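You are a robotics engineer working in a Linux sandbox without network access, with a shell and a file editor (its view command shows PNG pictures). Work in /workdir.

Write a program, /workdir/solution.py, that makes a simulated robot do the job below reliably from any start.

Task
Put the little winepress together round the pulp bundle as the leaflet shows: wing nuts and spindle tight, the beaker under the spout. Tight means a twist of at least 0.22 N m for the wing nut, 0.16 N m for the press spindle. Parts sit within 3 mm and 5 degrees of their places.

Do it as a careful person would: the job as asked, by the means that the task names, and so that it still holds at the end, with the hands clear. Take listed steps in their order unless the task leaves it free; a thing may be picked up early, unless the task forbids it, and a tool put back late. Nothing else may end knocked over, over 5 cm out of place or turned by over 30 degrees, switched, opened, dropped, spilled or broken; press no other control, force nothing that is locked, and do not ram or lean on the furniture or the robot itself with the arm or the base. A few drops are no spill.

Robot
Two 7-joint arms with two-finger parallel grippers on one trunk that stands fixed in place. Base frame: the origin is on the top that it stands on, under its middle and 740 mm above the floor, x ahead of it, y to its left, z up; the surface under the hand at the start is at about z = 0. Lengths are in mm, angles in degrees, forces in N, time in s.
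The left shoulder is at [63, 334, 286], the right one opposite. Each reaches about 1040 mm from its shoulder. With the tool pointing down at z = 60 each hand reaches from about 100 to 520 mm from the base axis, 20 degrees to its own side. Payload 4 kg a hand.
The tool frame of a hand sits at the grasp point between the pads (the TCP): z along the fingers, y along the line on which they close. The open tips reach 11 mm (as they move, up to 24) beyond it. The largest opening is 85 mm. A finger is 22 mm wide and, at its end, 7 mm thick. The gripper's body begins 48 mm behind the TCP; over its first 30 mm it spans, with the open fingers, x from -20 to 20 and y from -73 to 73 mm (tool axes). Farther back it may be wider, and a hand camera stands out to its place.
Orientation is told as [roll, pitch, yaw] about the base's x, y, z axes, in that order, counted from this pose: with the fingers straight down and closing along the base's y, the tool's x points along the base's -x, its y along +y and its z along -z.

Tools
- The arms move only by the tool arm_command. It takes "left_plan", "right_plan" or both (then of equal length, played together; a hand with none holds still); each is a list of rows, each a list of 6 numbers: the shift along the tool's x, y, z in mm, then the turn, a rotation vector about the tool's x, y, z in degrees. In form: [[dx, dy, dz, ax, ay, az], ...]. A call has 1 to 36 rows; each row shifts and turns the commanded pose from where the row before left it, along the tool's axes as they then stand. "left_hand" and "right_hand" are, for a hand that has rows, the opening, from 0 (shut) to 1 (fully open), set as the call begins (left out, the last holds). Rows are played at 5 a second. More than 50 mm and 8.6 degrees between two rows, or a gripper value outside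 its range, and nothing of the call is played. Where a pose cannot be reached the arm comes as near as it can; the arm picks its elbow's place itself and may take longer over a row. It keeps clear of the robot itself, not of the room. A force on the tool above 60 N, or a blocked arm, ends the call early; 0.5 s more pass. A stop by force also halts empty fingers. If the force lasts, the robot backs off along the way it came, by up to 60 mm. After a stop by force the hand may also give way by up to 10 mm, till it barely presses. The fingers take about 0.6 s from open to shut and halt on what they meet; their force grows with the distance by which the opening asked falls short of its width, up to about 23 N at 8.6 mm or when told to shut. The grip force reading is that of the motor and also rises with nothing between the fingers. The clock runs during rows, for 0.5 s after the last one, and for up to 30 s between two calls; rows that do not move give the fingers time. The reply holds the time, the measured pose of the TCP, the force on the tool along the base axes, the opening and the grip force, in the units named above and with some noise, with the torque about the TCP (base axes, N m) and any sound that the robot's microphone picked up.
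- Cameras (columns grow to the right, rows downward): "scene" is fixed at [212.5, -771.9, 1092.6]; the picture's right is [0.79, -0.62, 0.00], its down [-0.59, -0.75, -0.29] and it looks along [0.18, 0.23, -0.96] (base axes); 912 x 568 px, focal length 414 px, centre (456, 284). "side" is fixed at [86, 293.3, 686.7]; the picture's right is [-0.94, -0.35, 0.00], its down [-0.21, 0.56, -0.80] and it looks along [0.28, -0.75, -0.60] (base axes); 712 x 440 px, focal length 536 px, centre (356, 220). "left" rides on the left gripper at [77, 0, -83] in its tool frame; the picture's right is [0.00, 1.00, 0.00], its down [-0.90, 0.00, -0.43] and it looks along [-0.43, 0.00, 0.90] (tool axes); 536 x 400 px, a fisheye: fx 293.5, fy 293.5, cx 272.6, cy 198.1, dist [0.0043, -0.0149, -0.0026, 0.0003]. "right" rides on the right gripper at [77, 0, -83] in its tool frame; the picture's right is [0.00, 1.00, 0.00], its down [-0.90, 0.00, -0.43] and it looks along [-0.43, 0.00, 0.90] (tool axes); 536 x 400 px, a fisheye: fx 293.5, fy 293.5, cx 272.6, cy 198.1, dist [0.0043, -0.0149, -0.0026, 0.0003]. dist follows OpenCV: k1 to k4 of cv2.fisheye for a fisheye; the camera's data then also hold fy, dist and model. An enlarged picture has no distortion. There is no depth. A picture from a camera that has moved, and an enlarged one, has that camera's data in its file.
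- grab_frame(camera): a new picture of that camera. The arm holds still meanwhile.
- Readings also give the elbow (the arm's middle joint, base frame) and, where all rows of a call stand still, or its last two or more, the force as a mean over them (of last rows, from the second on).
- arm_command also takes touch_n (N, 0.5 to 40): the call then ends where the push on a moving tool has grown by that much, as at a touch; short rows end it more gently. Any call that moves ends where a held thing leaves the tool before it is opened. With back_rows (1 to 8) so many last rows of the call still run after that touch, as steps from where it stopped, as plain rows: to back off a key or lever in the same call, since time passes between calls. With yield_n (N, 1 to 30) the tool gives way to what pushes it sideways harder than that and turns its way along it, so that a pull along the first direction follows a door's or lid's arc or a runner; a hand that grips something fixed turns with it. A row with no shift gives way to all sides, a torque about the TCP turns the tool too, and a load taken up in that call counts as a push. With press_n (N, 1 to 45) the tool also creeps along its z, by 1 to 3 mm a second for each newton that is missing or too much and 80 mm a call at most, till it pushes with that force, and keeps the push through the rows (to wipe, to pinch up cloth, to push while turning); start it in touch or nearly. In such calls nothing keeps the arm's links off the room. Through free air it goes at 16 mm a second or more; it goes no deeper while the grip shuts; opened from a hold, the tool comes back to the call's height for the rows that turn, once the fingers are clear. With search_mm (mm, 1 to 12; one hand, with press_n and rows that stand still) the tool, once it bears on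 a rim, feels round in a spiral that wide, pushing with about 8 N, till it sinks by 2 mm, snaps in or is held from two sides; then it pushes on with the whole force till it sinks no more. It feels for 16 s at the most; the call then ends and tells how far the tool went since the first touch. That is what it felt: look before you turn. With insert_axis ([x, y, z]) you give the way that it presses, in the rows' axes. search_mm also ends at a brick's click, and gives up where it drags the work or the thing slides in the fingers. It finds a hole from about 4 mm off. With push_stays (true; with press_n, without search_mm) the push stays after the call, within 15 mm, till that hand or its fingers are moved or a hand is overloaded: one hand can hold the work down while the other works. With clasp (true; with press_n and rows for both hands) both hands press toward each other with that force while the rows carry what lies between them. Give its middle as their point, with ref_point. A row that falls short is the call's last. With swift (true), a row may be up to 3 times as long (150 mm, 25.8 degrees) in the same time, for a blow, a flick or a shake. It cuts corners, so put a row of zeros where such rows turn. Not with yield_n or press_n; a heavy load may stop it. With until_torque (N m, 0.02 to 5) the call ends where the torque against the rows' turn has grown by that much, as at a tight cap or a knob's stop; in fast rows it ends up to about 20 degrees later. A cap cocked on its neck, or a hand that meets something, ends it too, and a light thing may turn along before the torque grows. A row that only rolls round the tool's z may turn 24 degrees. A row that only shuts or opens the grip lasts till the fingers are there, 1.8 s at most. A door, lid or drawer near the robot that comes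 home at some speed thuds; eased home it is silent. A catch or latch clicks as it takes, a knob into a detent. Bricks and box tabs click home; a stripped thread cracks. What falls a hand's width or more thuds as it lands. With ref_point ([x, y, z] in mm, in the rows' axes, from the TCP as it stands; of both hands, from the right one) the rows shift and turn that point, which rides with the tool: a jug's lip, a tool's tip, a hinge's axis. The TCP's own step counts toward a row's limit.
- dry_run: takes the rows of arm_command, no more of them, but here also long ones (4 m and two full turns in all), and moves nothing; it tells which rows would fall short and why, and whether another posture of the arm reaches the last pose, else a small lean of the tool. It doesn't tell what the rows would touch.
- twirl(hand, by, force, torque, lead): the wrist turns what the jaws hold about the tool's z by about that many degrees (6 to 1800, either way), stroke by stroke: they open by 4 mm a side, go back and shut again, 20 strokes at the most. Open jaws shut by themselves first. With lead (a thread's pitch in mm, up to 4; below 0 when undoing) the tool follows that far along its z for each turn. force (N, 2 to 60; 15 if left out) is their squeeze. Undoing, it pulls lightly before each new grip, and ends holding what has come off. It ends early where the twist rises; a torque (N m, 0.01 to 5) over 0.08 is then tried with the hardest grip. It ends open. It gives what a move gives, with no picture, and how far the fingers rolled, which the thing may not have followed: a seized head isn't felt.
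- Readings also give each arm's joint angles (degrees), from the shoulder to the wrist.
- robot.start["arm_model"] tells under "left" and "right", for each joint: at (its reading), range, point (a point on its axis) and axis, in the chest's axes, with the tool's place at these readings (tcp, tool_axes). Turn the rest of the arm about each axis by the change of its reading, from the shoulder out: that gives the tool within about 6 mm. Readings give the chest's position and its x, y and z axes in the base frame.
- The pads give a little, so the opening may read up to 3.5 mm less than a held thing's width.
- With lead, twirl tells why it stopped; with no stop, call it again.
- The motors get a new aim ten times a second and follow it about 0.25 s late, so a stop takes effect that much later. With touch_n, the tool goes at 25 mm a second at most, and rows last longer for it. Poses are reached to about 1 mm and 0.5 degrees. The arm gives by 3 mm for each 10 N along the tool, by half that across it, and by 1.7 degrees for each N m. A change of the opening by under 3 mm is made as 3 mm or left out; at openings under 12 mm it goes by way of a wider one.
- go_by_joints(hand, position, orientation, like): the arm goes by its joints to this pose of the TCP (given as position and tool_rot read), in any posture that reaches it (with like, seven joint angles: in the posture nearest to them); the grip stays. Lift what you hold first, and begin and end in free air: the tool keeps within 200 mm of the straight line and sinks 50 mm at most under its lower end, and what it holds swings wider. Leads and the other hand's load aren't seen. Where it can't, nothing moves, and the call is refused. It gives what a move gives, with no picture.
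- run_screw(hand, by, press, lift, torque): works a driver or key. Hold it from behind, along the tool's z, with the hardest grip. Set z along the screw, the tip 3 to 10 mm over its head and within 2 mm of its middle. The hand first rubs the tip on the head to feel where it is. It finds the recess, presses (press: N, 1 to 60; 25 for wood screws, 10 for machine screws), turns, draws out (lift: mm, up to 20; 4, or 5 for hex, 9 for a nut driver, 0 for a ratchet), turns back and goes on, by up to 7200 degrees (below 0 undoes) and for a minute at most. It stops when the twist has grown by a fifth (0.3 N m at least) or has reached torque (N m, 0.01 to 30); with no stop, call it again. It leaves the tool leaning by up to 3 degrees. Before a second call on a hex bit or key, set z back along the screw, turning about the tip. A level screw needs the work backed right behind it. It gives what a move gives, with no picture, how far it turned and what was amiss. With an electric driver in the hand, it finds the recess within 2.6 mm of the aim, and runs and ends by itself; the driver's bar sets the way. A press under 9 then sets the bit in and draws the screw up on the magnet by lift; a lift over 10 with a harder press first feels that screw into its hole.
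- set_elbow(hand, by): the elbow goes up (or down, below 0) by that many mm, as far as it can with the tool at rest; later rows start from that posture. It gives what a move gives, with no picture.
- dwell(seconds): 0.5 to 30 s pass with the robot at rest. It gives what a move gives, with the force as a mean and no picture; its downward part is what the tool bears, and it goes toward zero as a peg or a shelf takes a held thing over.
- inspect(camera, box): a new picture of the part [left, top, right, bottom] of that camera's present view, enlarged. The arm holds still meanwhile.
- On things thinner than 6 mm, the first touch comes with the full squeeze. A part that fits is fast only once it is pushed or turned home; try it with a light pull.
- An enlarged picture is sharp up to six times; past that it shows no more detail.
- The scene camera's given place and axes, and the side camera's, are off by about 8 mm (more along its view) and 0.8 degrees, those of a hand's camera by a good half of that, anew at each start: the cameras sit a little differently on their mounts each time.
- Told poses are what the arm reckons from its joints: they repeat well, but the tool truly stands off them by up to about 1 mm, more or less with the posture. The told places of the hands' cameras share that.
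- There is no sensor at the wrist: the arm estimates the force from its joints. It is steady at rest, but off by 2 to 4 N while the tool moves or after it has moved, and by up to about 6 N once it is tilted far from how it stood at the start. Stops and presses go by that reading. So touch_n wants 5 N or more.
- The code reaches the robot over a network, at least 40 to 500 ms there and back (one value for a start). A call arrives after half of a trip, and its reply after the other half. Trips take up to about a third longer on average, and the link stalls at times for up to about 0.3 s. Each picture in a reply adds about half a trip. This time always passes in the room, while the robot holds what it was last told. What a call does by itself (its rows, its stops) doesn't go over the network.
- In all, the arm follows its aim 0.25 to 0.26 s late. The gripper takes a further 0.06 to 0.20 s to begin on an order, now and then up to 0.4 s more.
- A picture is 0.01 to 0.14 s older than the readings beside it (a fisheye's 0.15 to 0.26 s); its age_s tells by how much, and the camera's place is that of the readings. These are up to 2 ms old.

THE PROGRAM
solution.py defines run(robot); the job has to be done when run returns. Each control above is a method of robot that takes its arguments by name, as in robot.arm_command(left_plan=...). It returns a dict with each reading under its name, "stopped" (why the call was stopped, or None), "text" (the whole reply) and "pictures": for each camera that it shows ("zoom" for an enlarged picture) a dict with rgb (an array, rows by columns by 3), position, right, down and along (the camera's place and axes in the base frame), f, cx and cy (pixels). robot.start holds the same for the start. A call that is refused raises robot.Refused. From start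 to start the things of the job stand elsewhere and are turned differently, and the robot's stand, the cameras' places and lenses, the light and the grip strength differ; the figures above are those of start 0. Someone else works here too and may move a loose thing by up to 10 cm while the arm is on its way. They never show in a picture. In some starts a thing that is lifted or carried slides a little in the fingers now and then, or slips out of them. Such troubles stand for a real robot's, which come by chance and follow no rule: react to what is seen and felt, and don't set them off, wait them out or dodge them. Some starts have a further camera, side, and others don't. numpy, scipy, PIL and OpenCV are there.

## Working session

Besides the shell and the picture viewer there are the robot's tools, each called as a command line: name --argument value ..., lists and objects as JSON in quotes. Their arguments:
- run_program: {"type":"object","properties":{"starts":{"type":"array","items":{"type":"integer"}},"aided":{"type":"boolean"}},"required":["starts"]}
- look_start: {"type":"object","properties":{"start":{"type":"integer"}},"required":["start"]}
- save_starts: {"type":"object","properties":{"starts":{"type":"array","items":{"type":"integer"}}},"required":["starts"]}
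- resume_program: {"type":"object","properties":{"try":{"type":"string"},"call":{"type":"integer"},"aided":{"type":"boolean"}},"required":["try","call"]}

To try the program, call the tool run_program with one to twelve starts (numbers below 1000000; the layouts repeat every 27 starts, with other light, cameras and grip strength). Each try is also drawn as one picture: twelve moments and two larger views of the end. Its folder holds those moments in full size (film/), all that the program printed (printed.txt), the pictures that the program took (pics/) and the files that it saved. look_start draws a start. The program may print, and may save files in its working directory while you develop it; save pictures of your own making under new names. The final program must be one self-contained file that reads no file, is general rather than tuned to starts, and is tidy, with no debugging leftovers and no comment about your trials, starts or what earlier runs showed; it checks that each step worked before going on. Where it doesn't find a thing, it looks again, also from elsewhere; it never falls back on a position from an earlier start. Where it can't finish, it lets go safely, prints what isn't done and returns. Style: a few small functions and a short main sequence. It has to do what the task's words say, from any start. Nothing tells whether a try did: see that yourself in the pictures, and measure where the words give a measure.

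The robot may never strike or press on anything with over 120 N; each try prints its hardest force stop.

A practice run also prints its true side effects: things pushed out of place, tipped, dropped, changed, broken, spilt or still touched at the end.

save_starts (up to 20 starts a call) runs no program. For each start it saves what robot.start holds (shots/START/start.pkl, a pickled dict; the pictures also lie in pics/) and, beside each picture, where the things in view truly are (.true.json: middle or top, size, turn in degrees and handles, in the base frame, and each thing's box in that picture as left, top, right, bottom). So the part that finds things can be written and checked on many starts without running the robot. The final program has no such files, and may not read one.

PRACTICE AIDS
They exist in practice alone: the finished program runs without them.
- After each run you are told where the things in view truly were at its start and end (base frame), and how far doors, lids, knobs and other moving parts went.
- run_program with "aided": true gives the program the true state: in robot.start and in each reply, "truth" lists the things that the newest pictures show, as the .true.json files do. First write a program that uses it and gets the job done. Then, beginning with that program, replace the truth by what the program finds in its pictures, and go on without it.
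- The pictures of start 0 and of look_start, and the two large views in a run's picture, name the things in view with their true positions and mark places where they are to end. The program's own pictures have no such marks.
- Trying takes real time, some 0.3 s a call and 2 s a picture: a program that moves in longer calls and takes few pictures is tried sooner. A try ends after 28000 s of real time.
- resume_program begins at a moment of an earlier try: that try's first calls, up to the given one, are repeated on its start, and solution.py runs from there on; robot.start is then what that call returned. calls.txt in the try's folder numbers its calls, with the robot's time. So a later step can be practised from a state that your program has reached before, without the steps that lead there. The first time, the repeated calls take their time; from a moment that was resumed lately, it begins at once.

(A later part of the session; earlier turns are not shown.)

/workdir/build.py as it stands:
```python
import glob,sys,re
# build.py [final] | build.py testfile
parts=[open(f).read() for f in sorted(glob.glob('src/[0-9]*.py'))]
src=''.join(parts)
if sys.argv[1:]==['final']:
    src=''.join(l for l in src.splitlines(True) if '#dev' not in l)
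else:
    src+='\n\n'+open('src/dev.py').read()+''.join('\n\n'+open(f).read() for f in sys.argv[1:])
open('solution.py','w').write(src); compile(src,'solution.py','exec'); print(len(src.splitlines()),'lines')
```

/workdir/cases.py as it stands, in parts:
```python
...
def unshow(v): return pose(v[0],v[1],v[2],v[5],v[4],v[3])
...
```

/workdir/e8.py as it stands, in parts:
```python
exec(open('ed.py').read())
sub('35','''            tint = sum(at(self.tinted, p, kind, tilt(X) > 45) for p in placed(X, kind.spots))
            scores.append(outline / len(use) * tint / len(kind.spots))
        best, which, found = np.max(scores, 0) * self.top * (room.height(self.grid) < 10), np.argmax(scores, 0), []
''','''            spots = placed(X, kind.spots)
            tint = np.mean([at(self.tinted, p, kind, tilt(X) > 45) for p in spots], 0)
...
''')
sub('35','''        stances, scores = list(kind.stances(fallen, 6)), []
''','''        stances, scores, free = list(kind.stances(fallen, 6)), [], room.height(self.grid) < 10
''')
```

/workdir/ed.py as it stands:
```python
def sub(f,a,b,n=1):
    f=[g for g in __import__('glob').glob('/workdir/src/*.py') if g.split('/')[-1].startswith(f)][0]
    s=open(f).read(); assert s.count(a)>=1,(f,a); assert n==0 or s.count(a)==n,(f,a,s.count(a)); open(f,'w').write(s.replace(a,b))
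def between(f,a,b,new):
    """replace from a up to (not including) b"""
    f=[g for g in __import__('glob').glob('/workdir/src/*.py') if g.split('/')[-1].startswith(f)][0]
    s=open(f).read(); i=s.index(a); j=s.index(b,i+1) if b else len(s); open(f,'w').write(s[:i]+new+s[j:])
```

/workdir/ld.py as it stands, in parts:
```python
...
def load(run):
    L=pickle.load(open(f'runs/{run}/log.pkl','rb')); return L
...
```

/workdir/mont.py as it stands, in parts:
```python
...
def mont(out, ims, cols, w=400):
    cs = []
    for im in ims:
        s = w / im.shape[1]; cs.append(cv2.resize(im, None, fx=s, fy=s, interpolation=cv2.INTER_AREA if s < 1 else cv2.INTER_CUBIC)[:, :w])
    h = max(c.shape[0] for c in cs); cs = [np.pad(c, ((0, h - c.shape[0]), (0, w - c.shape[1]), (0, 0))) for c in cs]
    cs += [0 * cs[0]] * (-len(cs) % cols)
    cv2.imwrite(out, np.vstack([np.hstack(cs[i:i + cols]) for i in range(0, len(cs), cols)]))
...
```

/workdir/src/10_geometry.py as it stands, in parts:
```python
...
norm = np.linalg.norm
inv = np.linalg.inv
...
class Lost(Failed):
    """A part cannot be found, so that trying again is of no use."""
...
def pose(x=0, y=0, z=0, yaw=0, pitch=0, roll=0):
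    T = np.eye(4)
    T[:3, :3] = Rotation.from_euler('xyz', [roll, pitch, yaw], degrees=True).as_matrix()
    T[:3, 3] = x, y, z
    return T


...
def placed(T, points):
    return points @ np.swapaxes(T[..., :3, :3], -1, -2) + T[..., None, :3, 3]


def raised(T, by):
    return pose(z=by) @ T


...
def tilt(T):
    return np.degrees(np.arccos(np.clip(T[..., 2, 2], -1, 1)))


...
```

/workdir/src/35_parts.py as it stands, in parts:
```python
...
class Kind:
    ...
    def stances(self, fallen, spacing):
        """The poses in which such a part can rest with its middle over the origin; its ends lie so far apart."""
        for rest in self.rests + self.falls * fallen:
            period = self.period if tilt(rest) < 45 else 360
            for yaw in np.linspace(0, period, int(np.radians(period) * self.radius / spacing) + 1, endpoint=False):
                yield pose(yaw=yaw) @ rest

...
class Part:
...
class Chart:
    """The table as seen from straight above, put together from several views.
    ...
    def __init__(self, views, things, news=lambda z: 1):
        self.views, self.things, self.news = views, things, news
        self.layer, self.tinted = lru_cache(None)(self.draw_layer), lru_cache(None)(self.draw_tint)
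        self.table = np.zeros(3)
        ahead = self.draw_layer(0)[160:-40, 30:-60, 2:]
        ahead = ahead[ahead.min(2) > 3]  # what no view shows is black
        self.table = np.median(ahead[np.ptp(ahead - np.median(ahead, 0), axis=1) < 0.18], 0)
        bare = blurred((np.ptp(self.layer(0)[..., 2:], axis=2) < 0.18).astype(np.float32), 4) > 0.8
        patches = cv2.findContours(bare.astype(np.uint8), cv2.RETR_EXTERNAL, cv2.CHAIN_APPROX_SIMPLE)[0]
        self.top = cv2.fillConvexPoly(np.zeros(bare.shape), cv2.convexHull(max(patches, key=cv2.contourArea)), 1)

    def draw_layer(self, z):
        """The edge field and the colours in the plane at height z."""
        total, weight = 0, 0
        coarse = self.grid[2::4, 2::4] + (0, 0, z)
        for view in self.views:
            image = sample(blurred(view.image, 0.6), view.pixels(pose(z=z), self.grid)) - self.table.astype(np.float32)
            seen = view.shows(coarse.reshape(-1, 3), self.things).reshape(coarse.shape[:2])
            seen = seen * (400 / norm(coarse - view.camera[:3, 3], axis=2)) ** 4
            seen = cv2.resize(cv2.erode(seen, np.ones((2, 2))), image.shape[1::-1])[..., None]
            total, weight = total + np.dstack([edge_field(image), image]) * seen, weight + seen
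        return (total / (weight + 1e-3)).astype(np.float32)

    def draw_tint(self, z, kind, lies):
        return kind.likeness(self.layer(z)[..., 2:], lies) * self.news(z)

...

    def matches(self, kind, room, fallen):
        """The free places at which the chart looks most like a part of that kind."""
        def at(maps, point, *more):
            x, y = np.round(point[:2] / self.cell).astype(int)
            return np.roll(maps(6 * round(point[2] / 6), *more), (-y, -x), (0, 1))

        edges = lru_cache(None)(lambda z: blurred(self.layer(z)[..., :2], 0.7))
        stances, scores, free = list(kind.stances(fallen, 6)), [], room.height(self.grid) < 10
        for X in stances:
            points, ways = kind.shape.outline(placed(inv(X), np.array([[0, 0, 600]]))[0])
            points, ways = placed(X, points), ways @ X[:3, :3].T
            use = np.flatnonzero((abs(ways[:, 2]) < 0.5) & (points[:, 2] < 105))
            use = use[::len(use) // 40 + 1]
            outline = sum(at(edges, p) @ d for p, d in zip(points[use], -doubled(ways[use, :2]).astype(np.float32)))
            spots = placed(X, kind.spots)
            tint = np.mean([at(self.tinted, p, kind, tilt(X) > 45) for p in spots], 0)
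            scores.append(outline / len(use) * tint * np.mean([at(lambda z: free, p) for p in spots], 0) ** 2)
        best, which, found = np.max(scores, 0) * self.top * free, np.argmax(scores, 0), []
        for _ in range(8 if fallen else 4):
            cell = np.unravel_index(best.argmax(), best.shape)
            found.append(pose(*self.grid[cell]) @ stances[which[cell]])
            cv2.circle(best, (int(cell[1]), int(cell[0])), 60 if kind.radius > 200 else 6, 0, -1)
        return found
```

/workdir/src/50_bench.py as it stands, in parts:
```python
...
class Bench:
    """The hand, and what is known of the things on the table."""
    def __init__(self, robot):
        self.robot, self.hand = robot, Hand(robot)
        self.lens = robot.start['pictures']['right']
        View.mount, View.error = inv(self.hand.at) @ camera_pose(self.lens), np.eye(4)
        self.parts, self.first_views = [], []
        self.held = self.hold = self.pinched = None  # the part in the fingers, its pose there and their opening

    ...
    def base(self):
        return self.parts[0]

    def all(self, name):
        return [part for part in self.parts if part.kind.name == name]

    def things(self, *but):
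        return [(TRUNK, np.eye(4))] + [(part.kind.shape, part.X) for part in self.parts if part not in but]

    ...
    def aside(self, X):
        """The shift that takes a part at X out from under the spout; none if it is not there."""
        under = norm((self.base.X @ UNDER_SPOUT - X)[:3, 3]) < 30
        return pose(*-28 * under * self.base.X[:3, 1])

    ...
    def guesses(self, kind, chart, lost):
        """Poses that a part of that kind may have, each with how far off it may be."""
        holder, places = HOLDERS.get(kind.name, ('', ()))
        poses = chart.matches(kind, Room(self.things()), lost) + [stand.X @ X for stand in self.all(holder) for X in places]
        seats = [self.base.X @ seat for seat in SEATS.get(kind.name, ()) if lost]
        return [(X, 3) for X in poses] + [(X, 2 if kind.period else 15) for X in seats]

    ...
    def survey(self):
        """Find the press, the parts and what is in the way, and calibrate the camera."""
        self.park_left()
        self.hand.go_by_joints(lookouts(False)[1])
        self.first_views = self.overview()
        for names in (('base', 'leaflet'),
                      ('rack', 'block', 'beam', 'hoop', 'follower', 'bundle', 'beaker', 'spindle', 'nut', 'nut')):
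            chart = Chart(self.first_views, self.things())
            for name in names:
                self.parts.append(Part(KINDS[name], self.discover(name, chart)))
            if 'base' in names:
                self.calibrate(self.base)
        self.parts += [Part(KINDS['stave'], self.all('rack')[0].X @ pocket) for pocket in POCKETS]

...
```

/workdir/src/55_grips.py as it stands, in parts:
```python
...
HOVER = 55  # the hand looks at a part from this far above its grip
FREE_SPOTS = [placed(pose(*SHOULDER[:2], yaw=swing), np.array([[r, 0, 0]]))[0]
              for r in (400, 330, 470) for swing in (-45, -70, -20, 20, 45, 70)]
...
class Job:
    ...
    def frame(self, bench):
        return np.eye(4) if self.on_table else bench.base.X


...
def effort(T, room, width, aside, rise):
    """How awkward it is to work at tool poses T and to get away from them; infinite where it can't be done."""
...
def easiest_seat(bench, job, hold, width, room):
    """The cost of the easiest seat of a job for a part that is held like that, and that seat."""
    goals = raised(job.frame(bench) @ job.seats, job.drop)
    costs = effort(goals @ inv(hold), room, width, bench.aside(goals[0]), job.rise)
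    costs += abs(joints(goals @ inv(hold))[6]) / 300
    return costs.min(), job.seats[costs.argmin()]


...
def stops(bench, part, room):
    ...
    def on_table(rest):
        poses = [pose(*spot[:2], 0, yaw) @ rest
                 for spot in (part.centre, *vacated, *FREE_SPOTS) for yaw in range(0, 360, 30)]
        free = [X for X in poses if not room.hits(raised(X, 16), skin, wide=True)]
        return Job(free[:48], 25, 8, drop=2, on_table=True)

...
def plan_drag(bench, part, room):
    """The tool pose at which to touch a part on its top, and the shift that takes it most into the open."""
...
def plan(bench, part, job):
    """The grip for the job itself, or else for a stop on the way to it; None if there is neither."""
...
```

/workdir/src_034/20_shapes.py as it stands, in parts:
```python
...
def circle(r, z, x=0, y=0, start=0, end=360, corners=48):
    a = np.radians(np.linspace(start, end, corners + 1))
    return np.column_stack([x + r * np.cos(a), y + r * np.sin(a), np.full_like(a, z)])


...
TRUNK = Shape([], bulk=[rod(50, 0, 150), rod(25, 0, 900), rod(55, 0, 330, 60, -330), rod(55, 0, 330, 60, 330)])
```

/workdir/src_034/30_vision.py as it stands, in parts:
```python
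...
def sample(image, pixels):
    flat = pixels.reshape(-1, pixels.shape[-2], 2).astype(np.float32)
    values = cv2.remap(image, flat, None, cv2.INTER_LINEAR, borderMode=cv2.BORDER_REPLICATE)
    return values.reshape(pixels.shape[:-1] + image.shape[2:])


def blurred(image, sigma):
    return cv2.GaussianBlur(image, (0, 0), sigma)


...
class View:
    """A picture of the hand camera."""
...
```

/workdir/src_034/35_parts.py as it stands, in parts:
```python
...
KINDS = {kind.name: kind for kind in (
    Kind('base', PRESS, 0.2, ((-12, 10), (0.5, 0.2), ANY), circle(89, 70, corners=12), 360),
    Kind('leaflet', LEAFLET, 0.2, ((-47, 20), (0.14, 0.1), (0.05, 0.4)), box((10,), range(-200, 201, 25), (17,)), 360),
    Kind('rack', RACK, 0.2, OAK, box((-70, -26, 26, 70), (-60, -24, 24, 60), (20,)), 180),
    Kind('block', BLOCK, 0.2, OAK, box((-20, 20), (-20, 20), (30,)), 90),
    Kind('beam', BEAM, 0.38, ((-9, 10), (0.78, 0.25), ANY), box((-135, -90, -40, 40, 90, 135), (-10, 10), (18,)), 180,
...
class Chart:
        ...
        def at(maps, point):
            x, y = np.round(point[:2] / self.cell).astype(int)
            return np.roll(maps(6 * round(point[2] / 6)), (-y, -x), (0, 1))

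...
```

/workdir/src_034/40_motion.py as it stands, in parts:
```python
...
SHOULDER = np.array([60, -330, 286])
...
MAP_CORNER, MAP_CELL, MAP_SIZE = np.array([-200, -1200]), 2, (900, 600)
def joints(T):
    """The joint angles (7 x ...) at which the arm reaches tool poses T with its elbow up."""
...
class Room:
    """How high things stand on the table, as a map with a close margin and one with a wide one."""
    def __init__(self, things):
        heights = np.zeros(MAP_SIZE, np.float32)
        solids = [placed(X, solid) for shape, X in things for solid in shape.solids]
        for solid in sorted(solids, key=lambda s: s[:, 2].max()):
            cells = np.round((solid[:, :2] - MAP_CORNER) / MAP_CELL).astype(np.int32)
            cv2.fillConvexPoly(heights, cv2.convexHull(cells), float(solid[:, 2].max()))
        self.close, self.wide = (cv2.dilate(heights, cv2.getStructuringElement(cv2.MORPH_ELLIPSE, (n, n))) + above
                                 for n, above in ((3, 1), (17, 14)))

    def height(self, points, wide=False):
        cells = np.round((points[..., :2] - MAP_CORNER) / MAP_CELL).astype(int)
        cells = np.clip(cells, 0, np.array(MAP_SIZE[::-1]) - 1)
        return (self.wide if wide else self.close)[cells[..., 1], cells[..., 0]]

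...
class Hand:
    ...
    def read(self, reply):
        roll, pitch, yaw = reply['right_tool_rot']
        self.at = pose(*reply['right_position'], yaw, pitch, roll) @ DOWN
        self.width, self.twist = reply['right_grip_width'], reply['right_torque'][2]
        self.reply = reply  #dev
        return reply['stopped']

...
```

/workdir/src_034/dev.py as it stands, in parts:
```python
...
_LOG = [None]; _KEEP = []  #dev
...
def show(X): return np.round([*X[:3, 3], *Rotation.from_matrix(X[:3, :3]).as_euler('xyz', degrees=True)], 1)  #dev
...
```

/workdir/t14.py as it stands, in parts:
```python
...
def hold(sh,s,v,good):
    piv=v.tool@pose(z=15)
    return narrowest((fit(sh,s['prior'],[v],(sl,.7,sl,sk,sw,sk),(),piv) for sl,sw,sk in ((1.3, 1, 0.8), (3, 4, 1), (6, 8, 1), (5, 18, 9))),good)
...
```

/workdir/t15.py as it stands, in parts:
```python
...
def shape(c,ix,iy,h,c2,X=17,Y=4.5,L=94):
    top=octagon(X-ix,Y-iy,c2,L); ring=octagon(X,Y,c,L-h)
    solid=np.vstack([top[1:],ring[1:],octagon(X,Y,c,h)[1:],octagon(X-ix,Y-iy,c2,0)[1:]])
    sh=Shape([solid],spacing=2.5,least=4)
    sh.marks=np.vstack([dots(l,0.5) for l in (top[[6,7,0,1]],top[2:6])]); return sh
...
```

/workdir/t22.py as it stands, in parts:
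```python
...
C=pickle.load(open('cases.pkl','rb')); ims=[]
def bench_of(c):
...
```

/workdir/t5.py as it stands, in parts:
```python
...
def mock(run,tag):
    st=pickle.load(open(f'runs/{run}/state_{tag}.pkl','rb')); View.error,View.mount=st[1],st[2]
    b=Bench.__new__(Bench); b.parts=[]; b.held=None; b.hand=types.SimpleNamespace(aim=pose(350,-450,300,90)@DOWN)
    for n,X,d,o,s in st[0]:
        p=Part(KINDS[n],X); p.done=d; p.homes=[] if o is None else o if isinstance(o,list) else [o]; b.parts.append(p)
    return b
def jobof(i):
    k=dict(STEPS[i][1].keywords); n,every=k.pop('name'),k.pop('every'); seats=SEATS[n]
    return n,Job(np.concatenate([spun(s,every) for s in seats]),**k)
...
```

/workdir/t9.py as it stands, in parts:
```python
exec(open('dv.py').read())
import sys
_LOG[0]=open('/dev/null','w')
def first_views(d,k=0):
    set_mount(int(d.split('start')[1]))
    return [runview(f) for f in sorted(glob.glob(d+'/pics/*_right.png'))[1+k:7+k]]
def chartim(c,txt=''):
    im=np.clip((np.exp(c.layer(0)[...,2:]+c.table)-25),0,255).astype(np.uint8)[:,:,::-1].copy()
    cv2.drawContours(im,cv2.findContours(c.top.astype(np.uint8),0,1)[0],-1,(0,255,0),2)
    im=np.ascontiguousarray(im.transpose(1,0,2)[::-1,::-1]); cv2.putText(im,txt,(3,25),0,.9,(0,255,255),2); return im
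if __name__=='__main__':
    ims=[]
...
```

View /workdir/my/m.png

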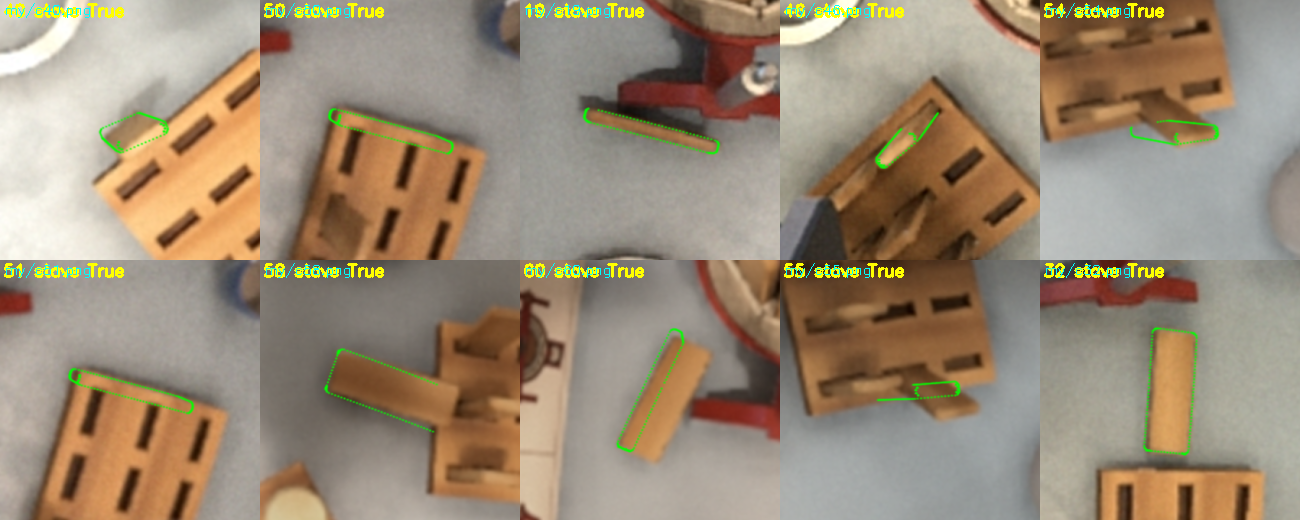

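```bash
cd /workdir && cat > e9.py <<'EOF'
exec(open('ed.py').read())
sub('35','''            spots = placed(X, kind.spots)
            tint = np.mean([at(self.tinted, p, kind, tilt(X) > 45) for p in spots], 0)
            scores.append(outline / len(use) * tint * np.mean([at(lambda z: free, p) for p in spots], 0) ** 2)
        best, which, found = np.max(scores, 0) * self.top * free, np.argmax(scores, 0), []
''','''            tint = sum(at(self.tinted, p, kind, tilt(X) > 45) for p in placed(X, kind.spots))
            scores.append(outline / len(use) * tint / len(kind.spots))
        best, which, found = np.max(scores, 0) * self.top * self.free, np.argmax(scores, 0), []
''')
sub('35','''        stances, scores, free = list(kind.stances(fallen, 6)), [], room.height(self.grid) < 10
''','''        stances, scores = list(kind.stances(fallen, 6)), []
''')
sub('35',"def matches(self, kind, room, fallen):","def matches(self, kind, fallen):")
sub('35','''        self.table = np.zeros(3)
''','''        self.table, self.free = np.zeros(3), Room(things).height(self.grid) < 10
''')
sub('35',"lies) * self.news(z)","lies) * self.news(z) * (self.free | (not lies))")
sub('50',"chart.matches(kind, Room(self.things()), lost)","chart.matches(kind, lost)")
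EOF
python3 e9.py; export OMP_NUM_THREADS=1 OPENBLAS_NUM_THREADS=1; (python3 t22.py 40 50 19 1 > o1.txt 2>&1 &  python3 t22.py 51 58 60 3 25 62 > o2.txt 2>&1; wait); cat o1.txt o2.txt | cut -c1-160
cat > t23.py <<'EOF'
exec(open('t22.py').read().split("\nif __name__")[0])
for i,X in ((38,pose(218.2,-417.8,23.5,-85.5,0,87.8)),(65,None),(18,pose(110,-510,0,-106)@KINDS['beaker'].falls[0]),(1,None),(19,None),(59,None),(40,None),(22,None),(53,None),(32,None),(23,None),(27,None)):
    c=C[i]; b,p,now=bench_of(c); _LOG[0]=io.StringIO()
    F={65:[162,-447,23,88,0,52],1:[345,-170,17,35,89,63],19:[394,-358,17,-24,89,-32],59:[218,-366,4.5,90,0,127],40:[224,-56,0,0,0,84],22:[378,-579,58,0,0,-24],53:[408,-559,78,0,0,-90],32:[276,-424,4.5,90,0,-178],23:[608,-604,4.5,90,0,103],27:[414,-188,4.5,90,0,-26]}
    p.X=X if X is not None else unshow(F[i]); n,job=jobof({'beaker':10,'stave':2,'bundle':1}[c['name']])
    taken=[inv(b.base.X)@o.X for o in b.all(n) if o.done]; job.seats=np.array([s for s in job.seats if all(norm((s-X)[:2,3])>15 for X in taken)])
    t=time.time(); out=[]
    for hop in range(3):
        g=plan(b,p,job)
        if g is None:
            try: T,s=plan_drag(b,p,Room(b.things(p))); out.append(f'drag{s[:2,3].round()}'); p.X=s@p.X; continue
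            except Failed: out.append('NO'); break
        end=g.job.frame(b)@g.seat@inv(p.X)@g.T
        out.append(f'{"D" if g.job is job else "S"+str(show(g.seat).round().astype(int).tolist())} w{g.width} c{g.cost:.1f} l{180-tilt(g.T):.0f}/{180-tilt(end):.0f}')
        if g.job is job: break
        p.X=g.seat
    print(i,c['name'],' -> '.join(out),round(time.time()-t),flush=True)
EOF
python3 t23.py
```

```text
40 79 stave [224.0, -56.0, -2.0, 1.0, 0.0, 84.0] [[0.14, 0.21], [0.06, 0.22], [0.03, 0.15]] 32
50 81 stave False [[0.04, 0.17], [0.04, 0.13], [0.03, 0.07]] 31
19 73 stave [394.0, -358.0, 14.0, -24.0, 89.0, -32.0] [[0.22, 0.43], [0.21, 0.45], [0.07, 0.24]] 38
1 52 stave [345.0, -170.0, 15.0, 35.0, 89.0, 63.0] [[0.36, 0.41], [0.34, 0.42], [0.12, 0.2]] 31
51 81 stave [266.0, 98.0, 15.0, -107.0, 88.0, -103.0] [[0.09, 0.35], [0.09, 0.28], [0.06, 0.18]] 32
58 83 stave [252.0, -172.0, 7.0, 92.0, 0.0, 131.0] [[0.28, 0.42], [0.21, 0.36], [0.14, 0.45]] 30
60 83 stave [491.0, -442.0, 15.0, -67.0, 88.0, 4.0] [[0.25, 0.29], [0.08, 0.28], [0.06, 0.24]] 32
3 54 nut [574.0, -813.0, 9.0, 91.0, 11.0, 93.0] [[0.07, 0.18], [0.05, 0.16], [0.05, 0.12]] 12
25 75 spindle [416.0, -1023.0, 10.0, 89.0, 7.0, 175.0] [[0.34, 0.37], [0.12, 0.13], [0.06, 0.12]] 18
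62 83 nut False [[0.02, 0.13], [0.01, 0.15], [0.01, 0.14]] 12
38 beaker drag[ 27. -65.] -> S[93, -765, 23, 87, 0, 60] w48 c2.3 l15/15 -> D w48 c5.0 l20/67 226
65 beaker S[154, -909, 0, 0, 0, 90] w48 c4.6 l20/68 -> D w5 c1.1 l30/30 116
Still running in the background as job /tmp/bash_jobs.1000/0c6b6867575f (pid 11116).
```

```bash
cd /workdir && kill -- -$(cat /tmp/bash_jobs.1000/0c6b6867575f/pid); tail -5 /tmp/bash_jobs.1000/0c6b6867575f/stdout | cut -c1-200; cat > e10.py <<'EOF'
exec(open('ed.py').read())
sub('55','''    goals = raised(job.frame(bench) @ job.seats, job.drop)
    costs = effort(goals @ inv(hold), room, width, bench.aside(goals[0]), job.rise)
    costs += abs(joints(goals @ inv(hold))[6]) / 300
    return costs.min(), job.seats[costs.argmin()]
''','''    key = job, width, *hold.round(2).flat
    if key not in room.easiest:
        goals = raised(job.frame(bench) @ job.seats, job.drop)
        costs = effort(goals @ inv(hold), room, width, bench.aside(goals[0]), job.rise)
        costs += abs(joints(goals @ inv(hold))[6]) / 300
        room.easiest[key] = costs.min(), job.seats[costs.argmin()]
    return room.easiest[key]
''')
sub('40','''        heights = np.zeros(MAP_SIZE, np.float32)
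''','''        self.easiest = {}  # the seats that were worked out in this room
        heights = np.zeros(MAP_SIZE, np.float32)
''')
EOF
python3 e10.py; export OMP_NUM_THREADS=1 OPENBLAS_NUM_THREADS=1; grep -B12 -m1 "found nut" <(sed -n '/t 781/,$p' runs/030_start54/log.txt) | grep cand | awk '{print $(NF-1),$NF}' | xargs; timeout 500 python3 t23.py
```

```text
3 54 nut [574.0, -813.0, 9.0, 91.0, 11.0, 93.0] [[0.07, 0.18], [0.05, 0.16], [0.05, 0.12]] 12
25 75 spindle [416.0, -1023.0, 10.0, 89.0, 7.0, 175.0] [[0.34, 0.37], [0.12, 0.13], [0.06, 0.12]] 18
62 83 nut False [[0.02, 0.13], [0.01, 0.15], [0.01, 0.14]] 12
38 beaker drag[ 27. -65.] -> S[93, -765, 23, 87, 0, 60] w48 c2.3 l15/15 -> D w48 c5.0 l20/67 226
65 beaker S[154, -909, 0, 0, 0, 90] w48 c4.6 l20/68 -> D w5 c1.1 l30/30 116
0.16 0.05 0.18 0.07 0.1 0.0 0.11 0.0 0.12 0.0 0.09 0.0 0.04 0.0 -0.01 -0.0
38 beaker drag[ 27. -65.] -> S[93, -765, 23, 87, 0, 60] w48 c2.3 l15/15 -> D w48 c5.0 l20/67 43
65 beaker S[154, -909, 0, 0, 0, 90] w48 c4.6 l20/68 -> D w5 c1.1 l30/30 19
18 beaker S[74, -876, 23, 87, 0, 150] w48 c1.3 l30/30 -> D w48 c3.3 l35/52 21
1 stave D w9 c5.2 l25/64 0
19 stave drag[27. 65.] -> S[156, 22, 17, -30, 90, 0] w9 c0.4 l0/1 -> D w9 c3.6 l40/50 11
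59 stave S[343, -47, 0, 0, 0, -120] w34 c4.9 l35/55 -> D w9 c0.6 l0/0 2
40 stave D w9 c1.2 l20/20 0
22 stave D w9 c0.3 l0/0 0
53 bundle D w20.5 c0.0 l0/0 0
32 stave S[302, -24, 4, 90, 0, 60] w34 c2.4 l30/30 -> D w34 c3.3 l30/60 4
23 stave S[366, -88, 4, 90, 0, -150] w34 c0.6 l0/0 -> D w34 c4.2 l45/45 4
27 stave S[197, 46, 0, 0, 0, -90] w34 c4.5 l35/55 -> D w9 c0.8 l5/5 2<sys>:0: UserWarning: Gimbal lock detected. Setting third angle to zero since it is not possible to uniquely determine all angles.
```

```bash
cd /workdir && cat > e11.py <<'EOF'
exec(open('ed.py').read())
between('55','FREE_SPOTS =','\nGrip =','')
sub('55','''        poses = [pose(*spot[:2], 0, yaw) @ rest
                 for spot in (part.centre, *vacated, *FREE_SPOTS) for yaw in range(0, 360, 30)]
''','''        poses = [pose(*spot[:2], 0, yaw) @ rest
                 for spot in (part.centre, *vacated, *bench.open_spots) for yaw in range(0, 360, 30)]
''')
sub('35','''    def draw_layer(self, z):''','''    def open_spots(self):
        """Places in easy reach with bare table all round."""
        spots = np.vstack([circle(r, 0, *SHOULDER[:2], -80, 80, 10) for r in (400, 330, 470, 540)])
        clearance = cv2.distanceTransform(self.bare, cv2.DIST_L2, 3) * self.cell
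        return spots[sample(clearance, (spots[:, :2] - self.grid[0, 0, :2]) / self.cell) > 55]

    def draw_layer(self, z):''')
between('35',"        bare = blurred(",'    def open_spots','''        self.bare = np.uint8(blurred((np.ptp(self.layer(0)[..., 2:], axis=2) < 0.18).astype(np.float32), 4) > 0.8)
        patches = cv2.findContours(self.bare, cv2.RETR_EXTERNAL, cv2.CHAIN_APPROX_SIMPLE)[0]
        self.top = cv2.fillConvexPoly(0 * self.bare, cv2.convexHull(max(patches, key=cv2.contourArea)), 1)

''')
sub('50',"self.parts, self.first_views = [], []","self.parts, self.first_views, self.open_spots = [], [], []")
sub('50','''        self.parts += [Part(KINDS['stave']''','''        self.open_spots = chart.open_spots()
        self.parts += [Part(KINDS['stave']''')
EOF
python3 e11.py; cat >> src/dev.py <<'EOF'
_search, _N = Bench.search, []  #dev
def _capped(self, part):  #dev
    _N.append(1)  #dev
    if len(_N) > 10: raise Lost('dev cap on searches')  #dev
    return _search(self, part)  #dev
Bench.search = _capped  #dev
EOF
sed -i 's/b.parts=\[\]; b.held=None;/b.parts=[]; b.held=None; b.open_spots=[];/' t5.py
cat > t24.py <<'EOF'
exec(open('t9.py').read().split("\nif __name__")[0])
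ims=[]
for d in sorted(glob.glob('runs/034_*'))+sorted(glob.glob('runs/033_*'))[:5]:
    st=pickle.load(open(d+'/state_survey.pkl','rb')); V=first_views(d); View.error=st[1]
    c=Chart(V,[(TRUNK,np.eye(4))]+[(KINDS[n].shape,X) for n,X,*_ in st[0][:2]]); im=chartim(c,d[-2:]); H,W=im.shape[:2]
    for s in c.open_spots():
        x,y=(s[:2]-c.grid[0,0,:2])/3; cv2.circle(im,(int(W-1-y),int(H-1-x)),16,(0,0,255),2)
    ims.append(im)
mont('my/m.png',ims,5,290)
EOF
python3 t24.py
```

```text
Traceback (most recent call last):
  File "/workdir/t24.py", line 4, in <module>
    st=pickle.load(open(d+'/state_survey.pkl','rb')); V=first_views(d); View.error=st[1]
                   ~~~~^^^^^^^^^^^^^^^^^^^^^^^^^^^^
FileNotFoundError: [Errno 2] No such file or directory: 'runs/033_start68/state_survey.pkl'
```

View /workdir/my/m.png

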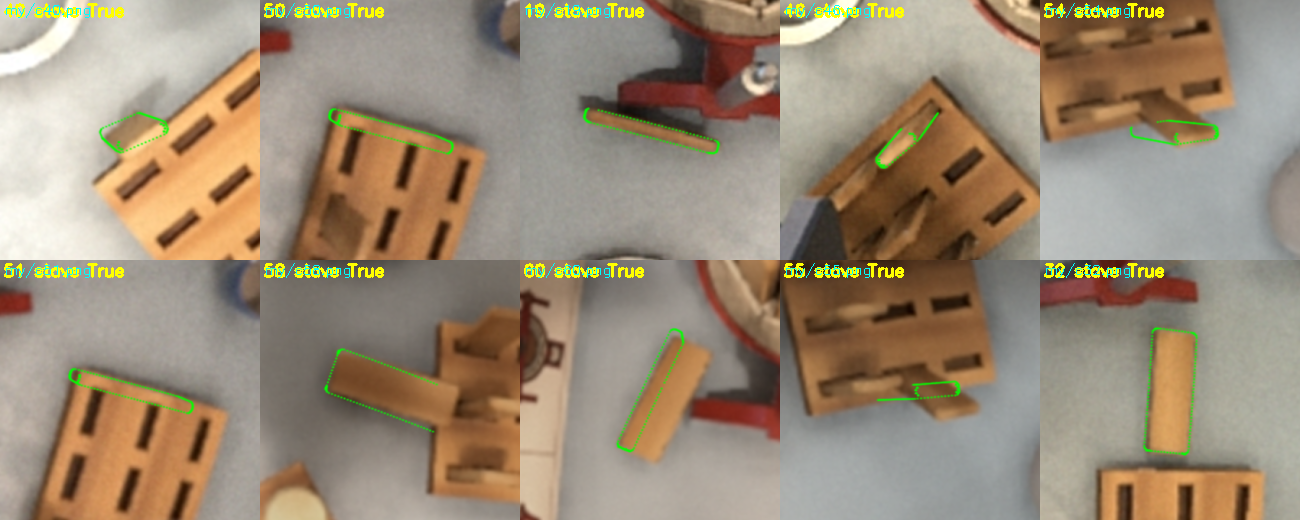

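```bash
cd /workdir && sed -i "s/sorted(glob.glob('runs\/033_\*'))\[:5\]/sorted(glob.glob('runs\/033_*'))[2:7]/" t24.py && python3 t24.py
```

```text
(no output)
```

View /workdir/my/m.png

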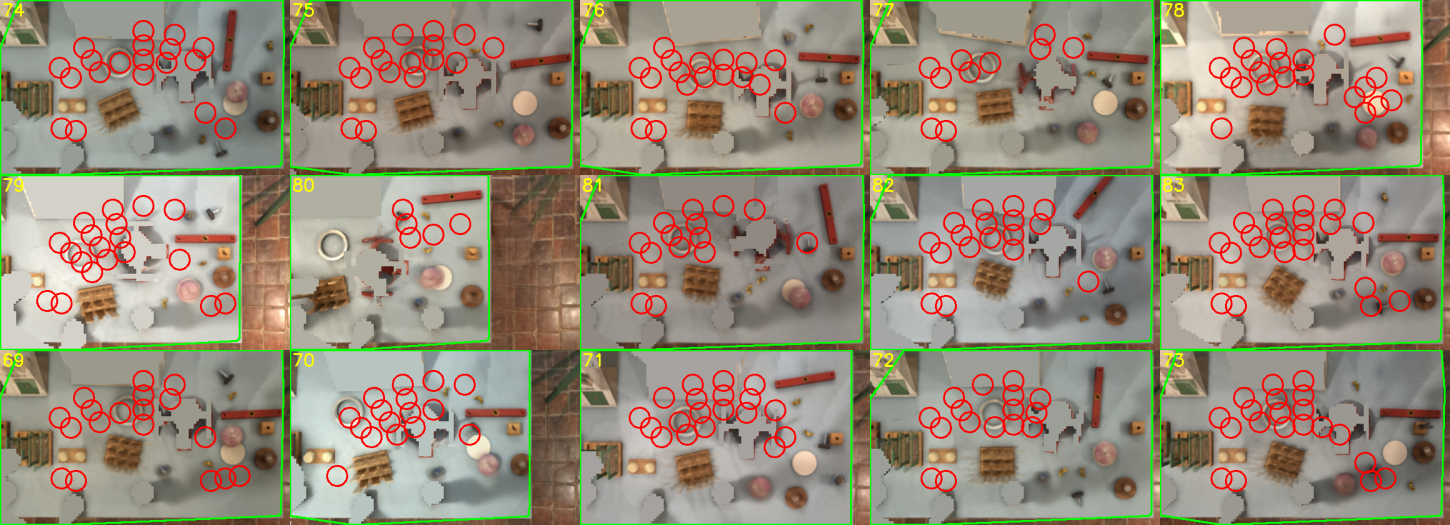

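```bash
cd /workdir && python3 - <<'EOF'
exec(open('ed.py').read())
sub('35',"-80, 80, 10)","-80, 48, 8)")
EOF
python3 build.py
```

```text
1555 lines
```

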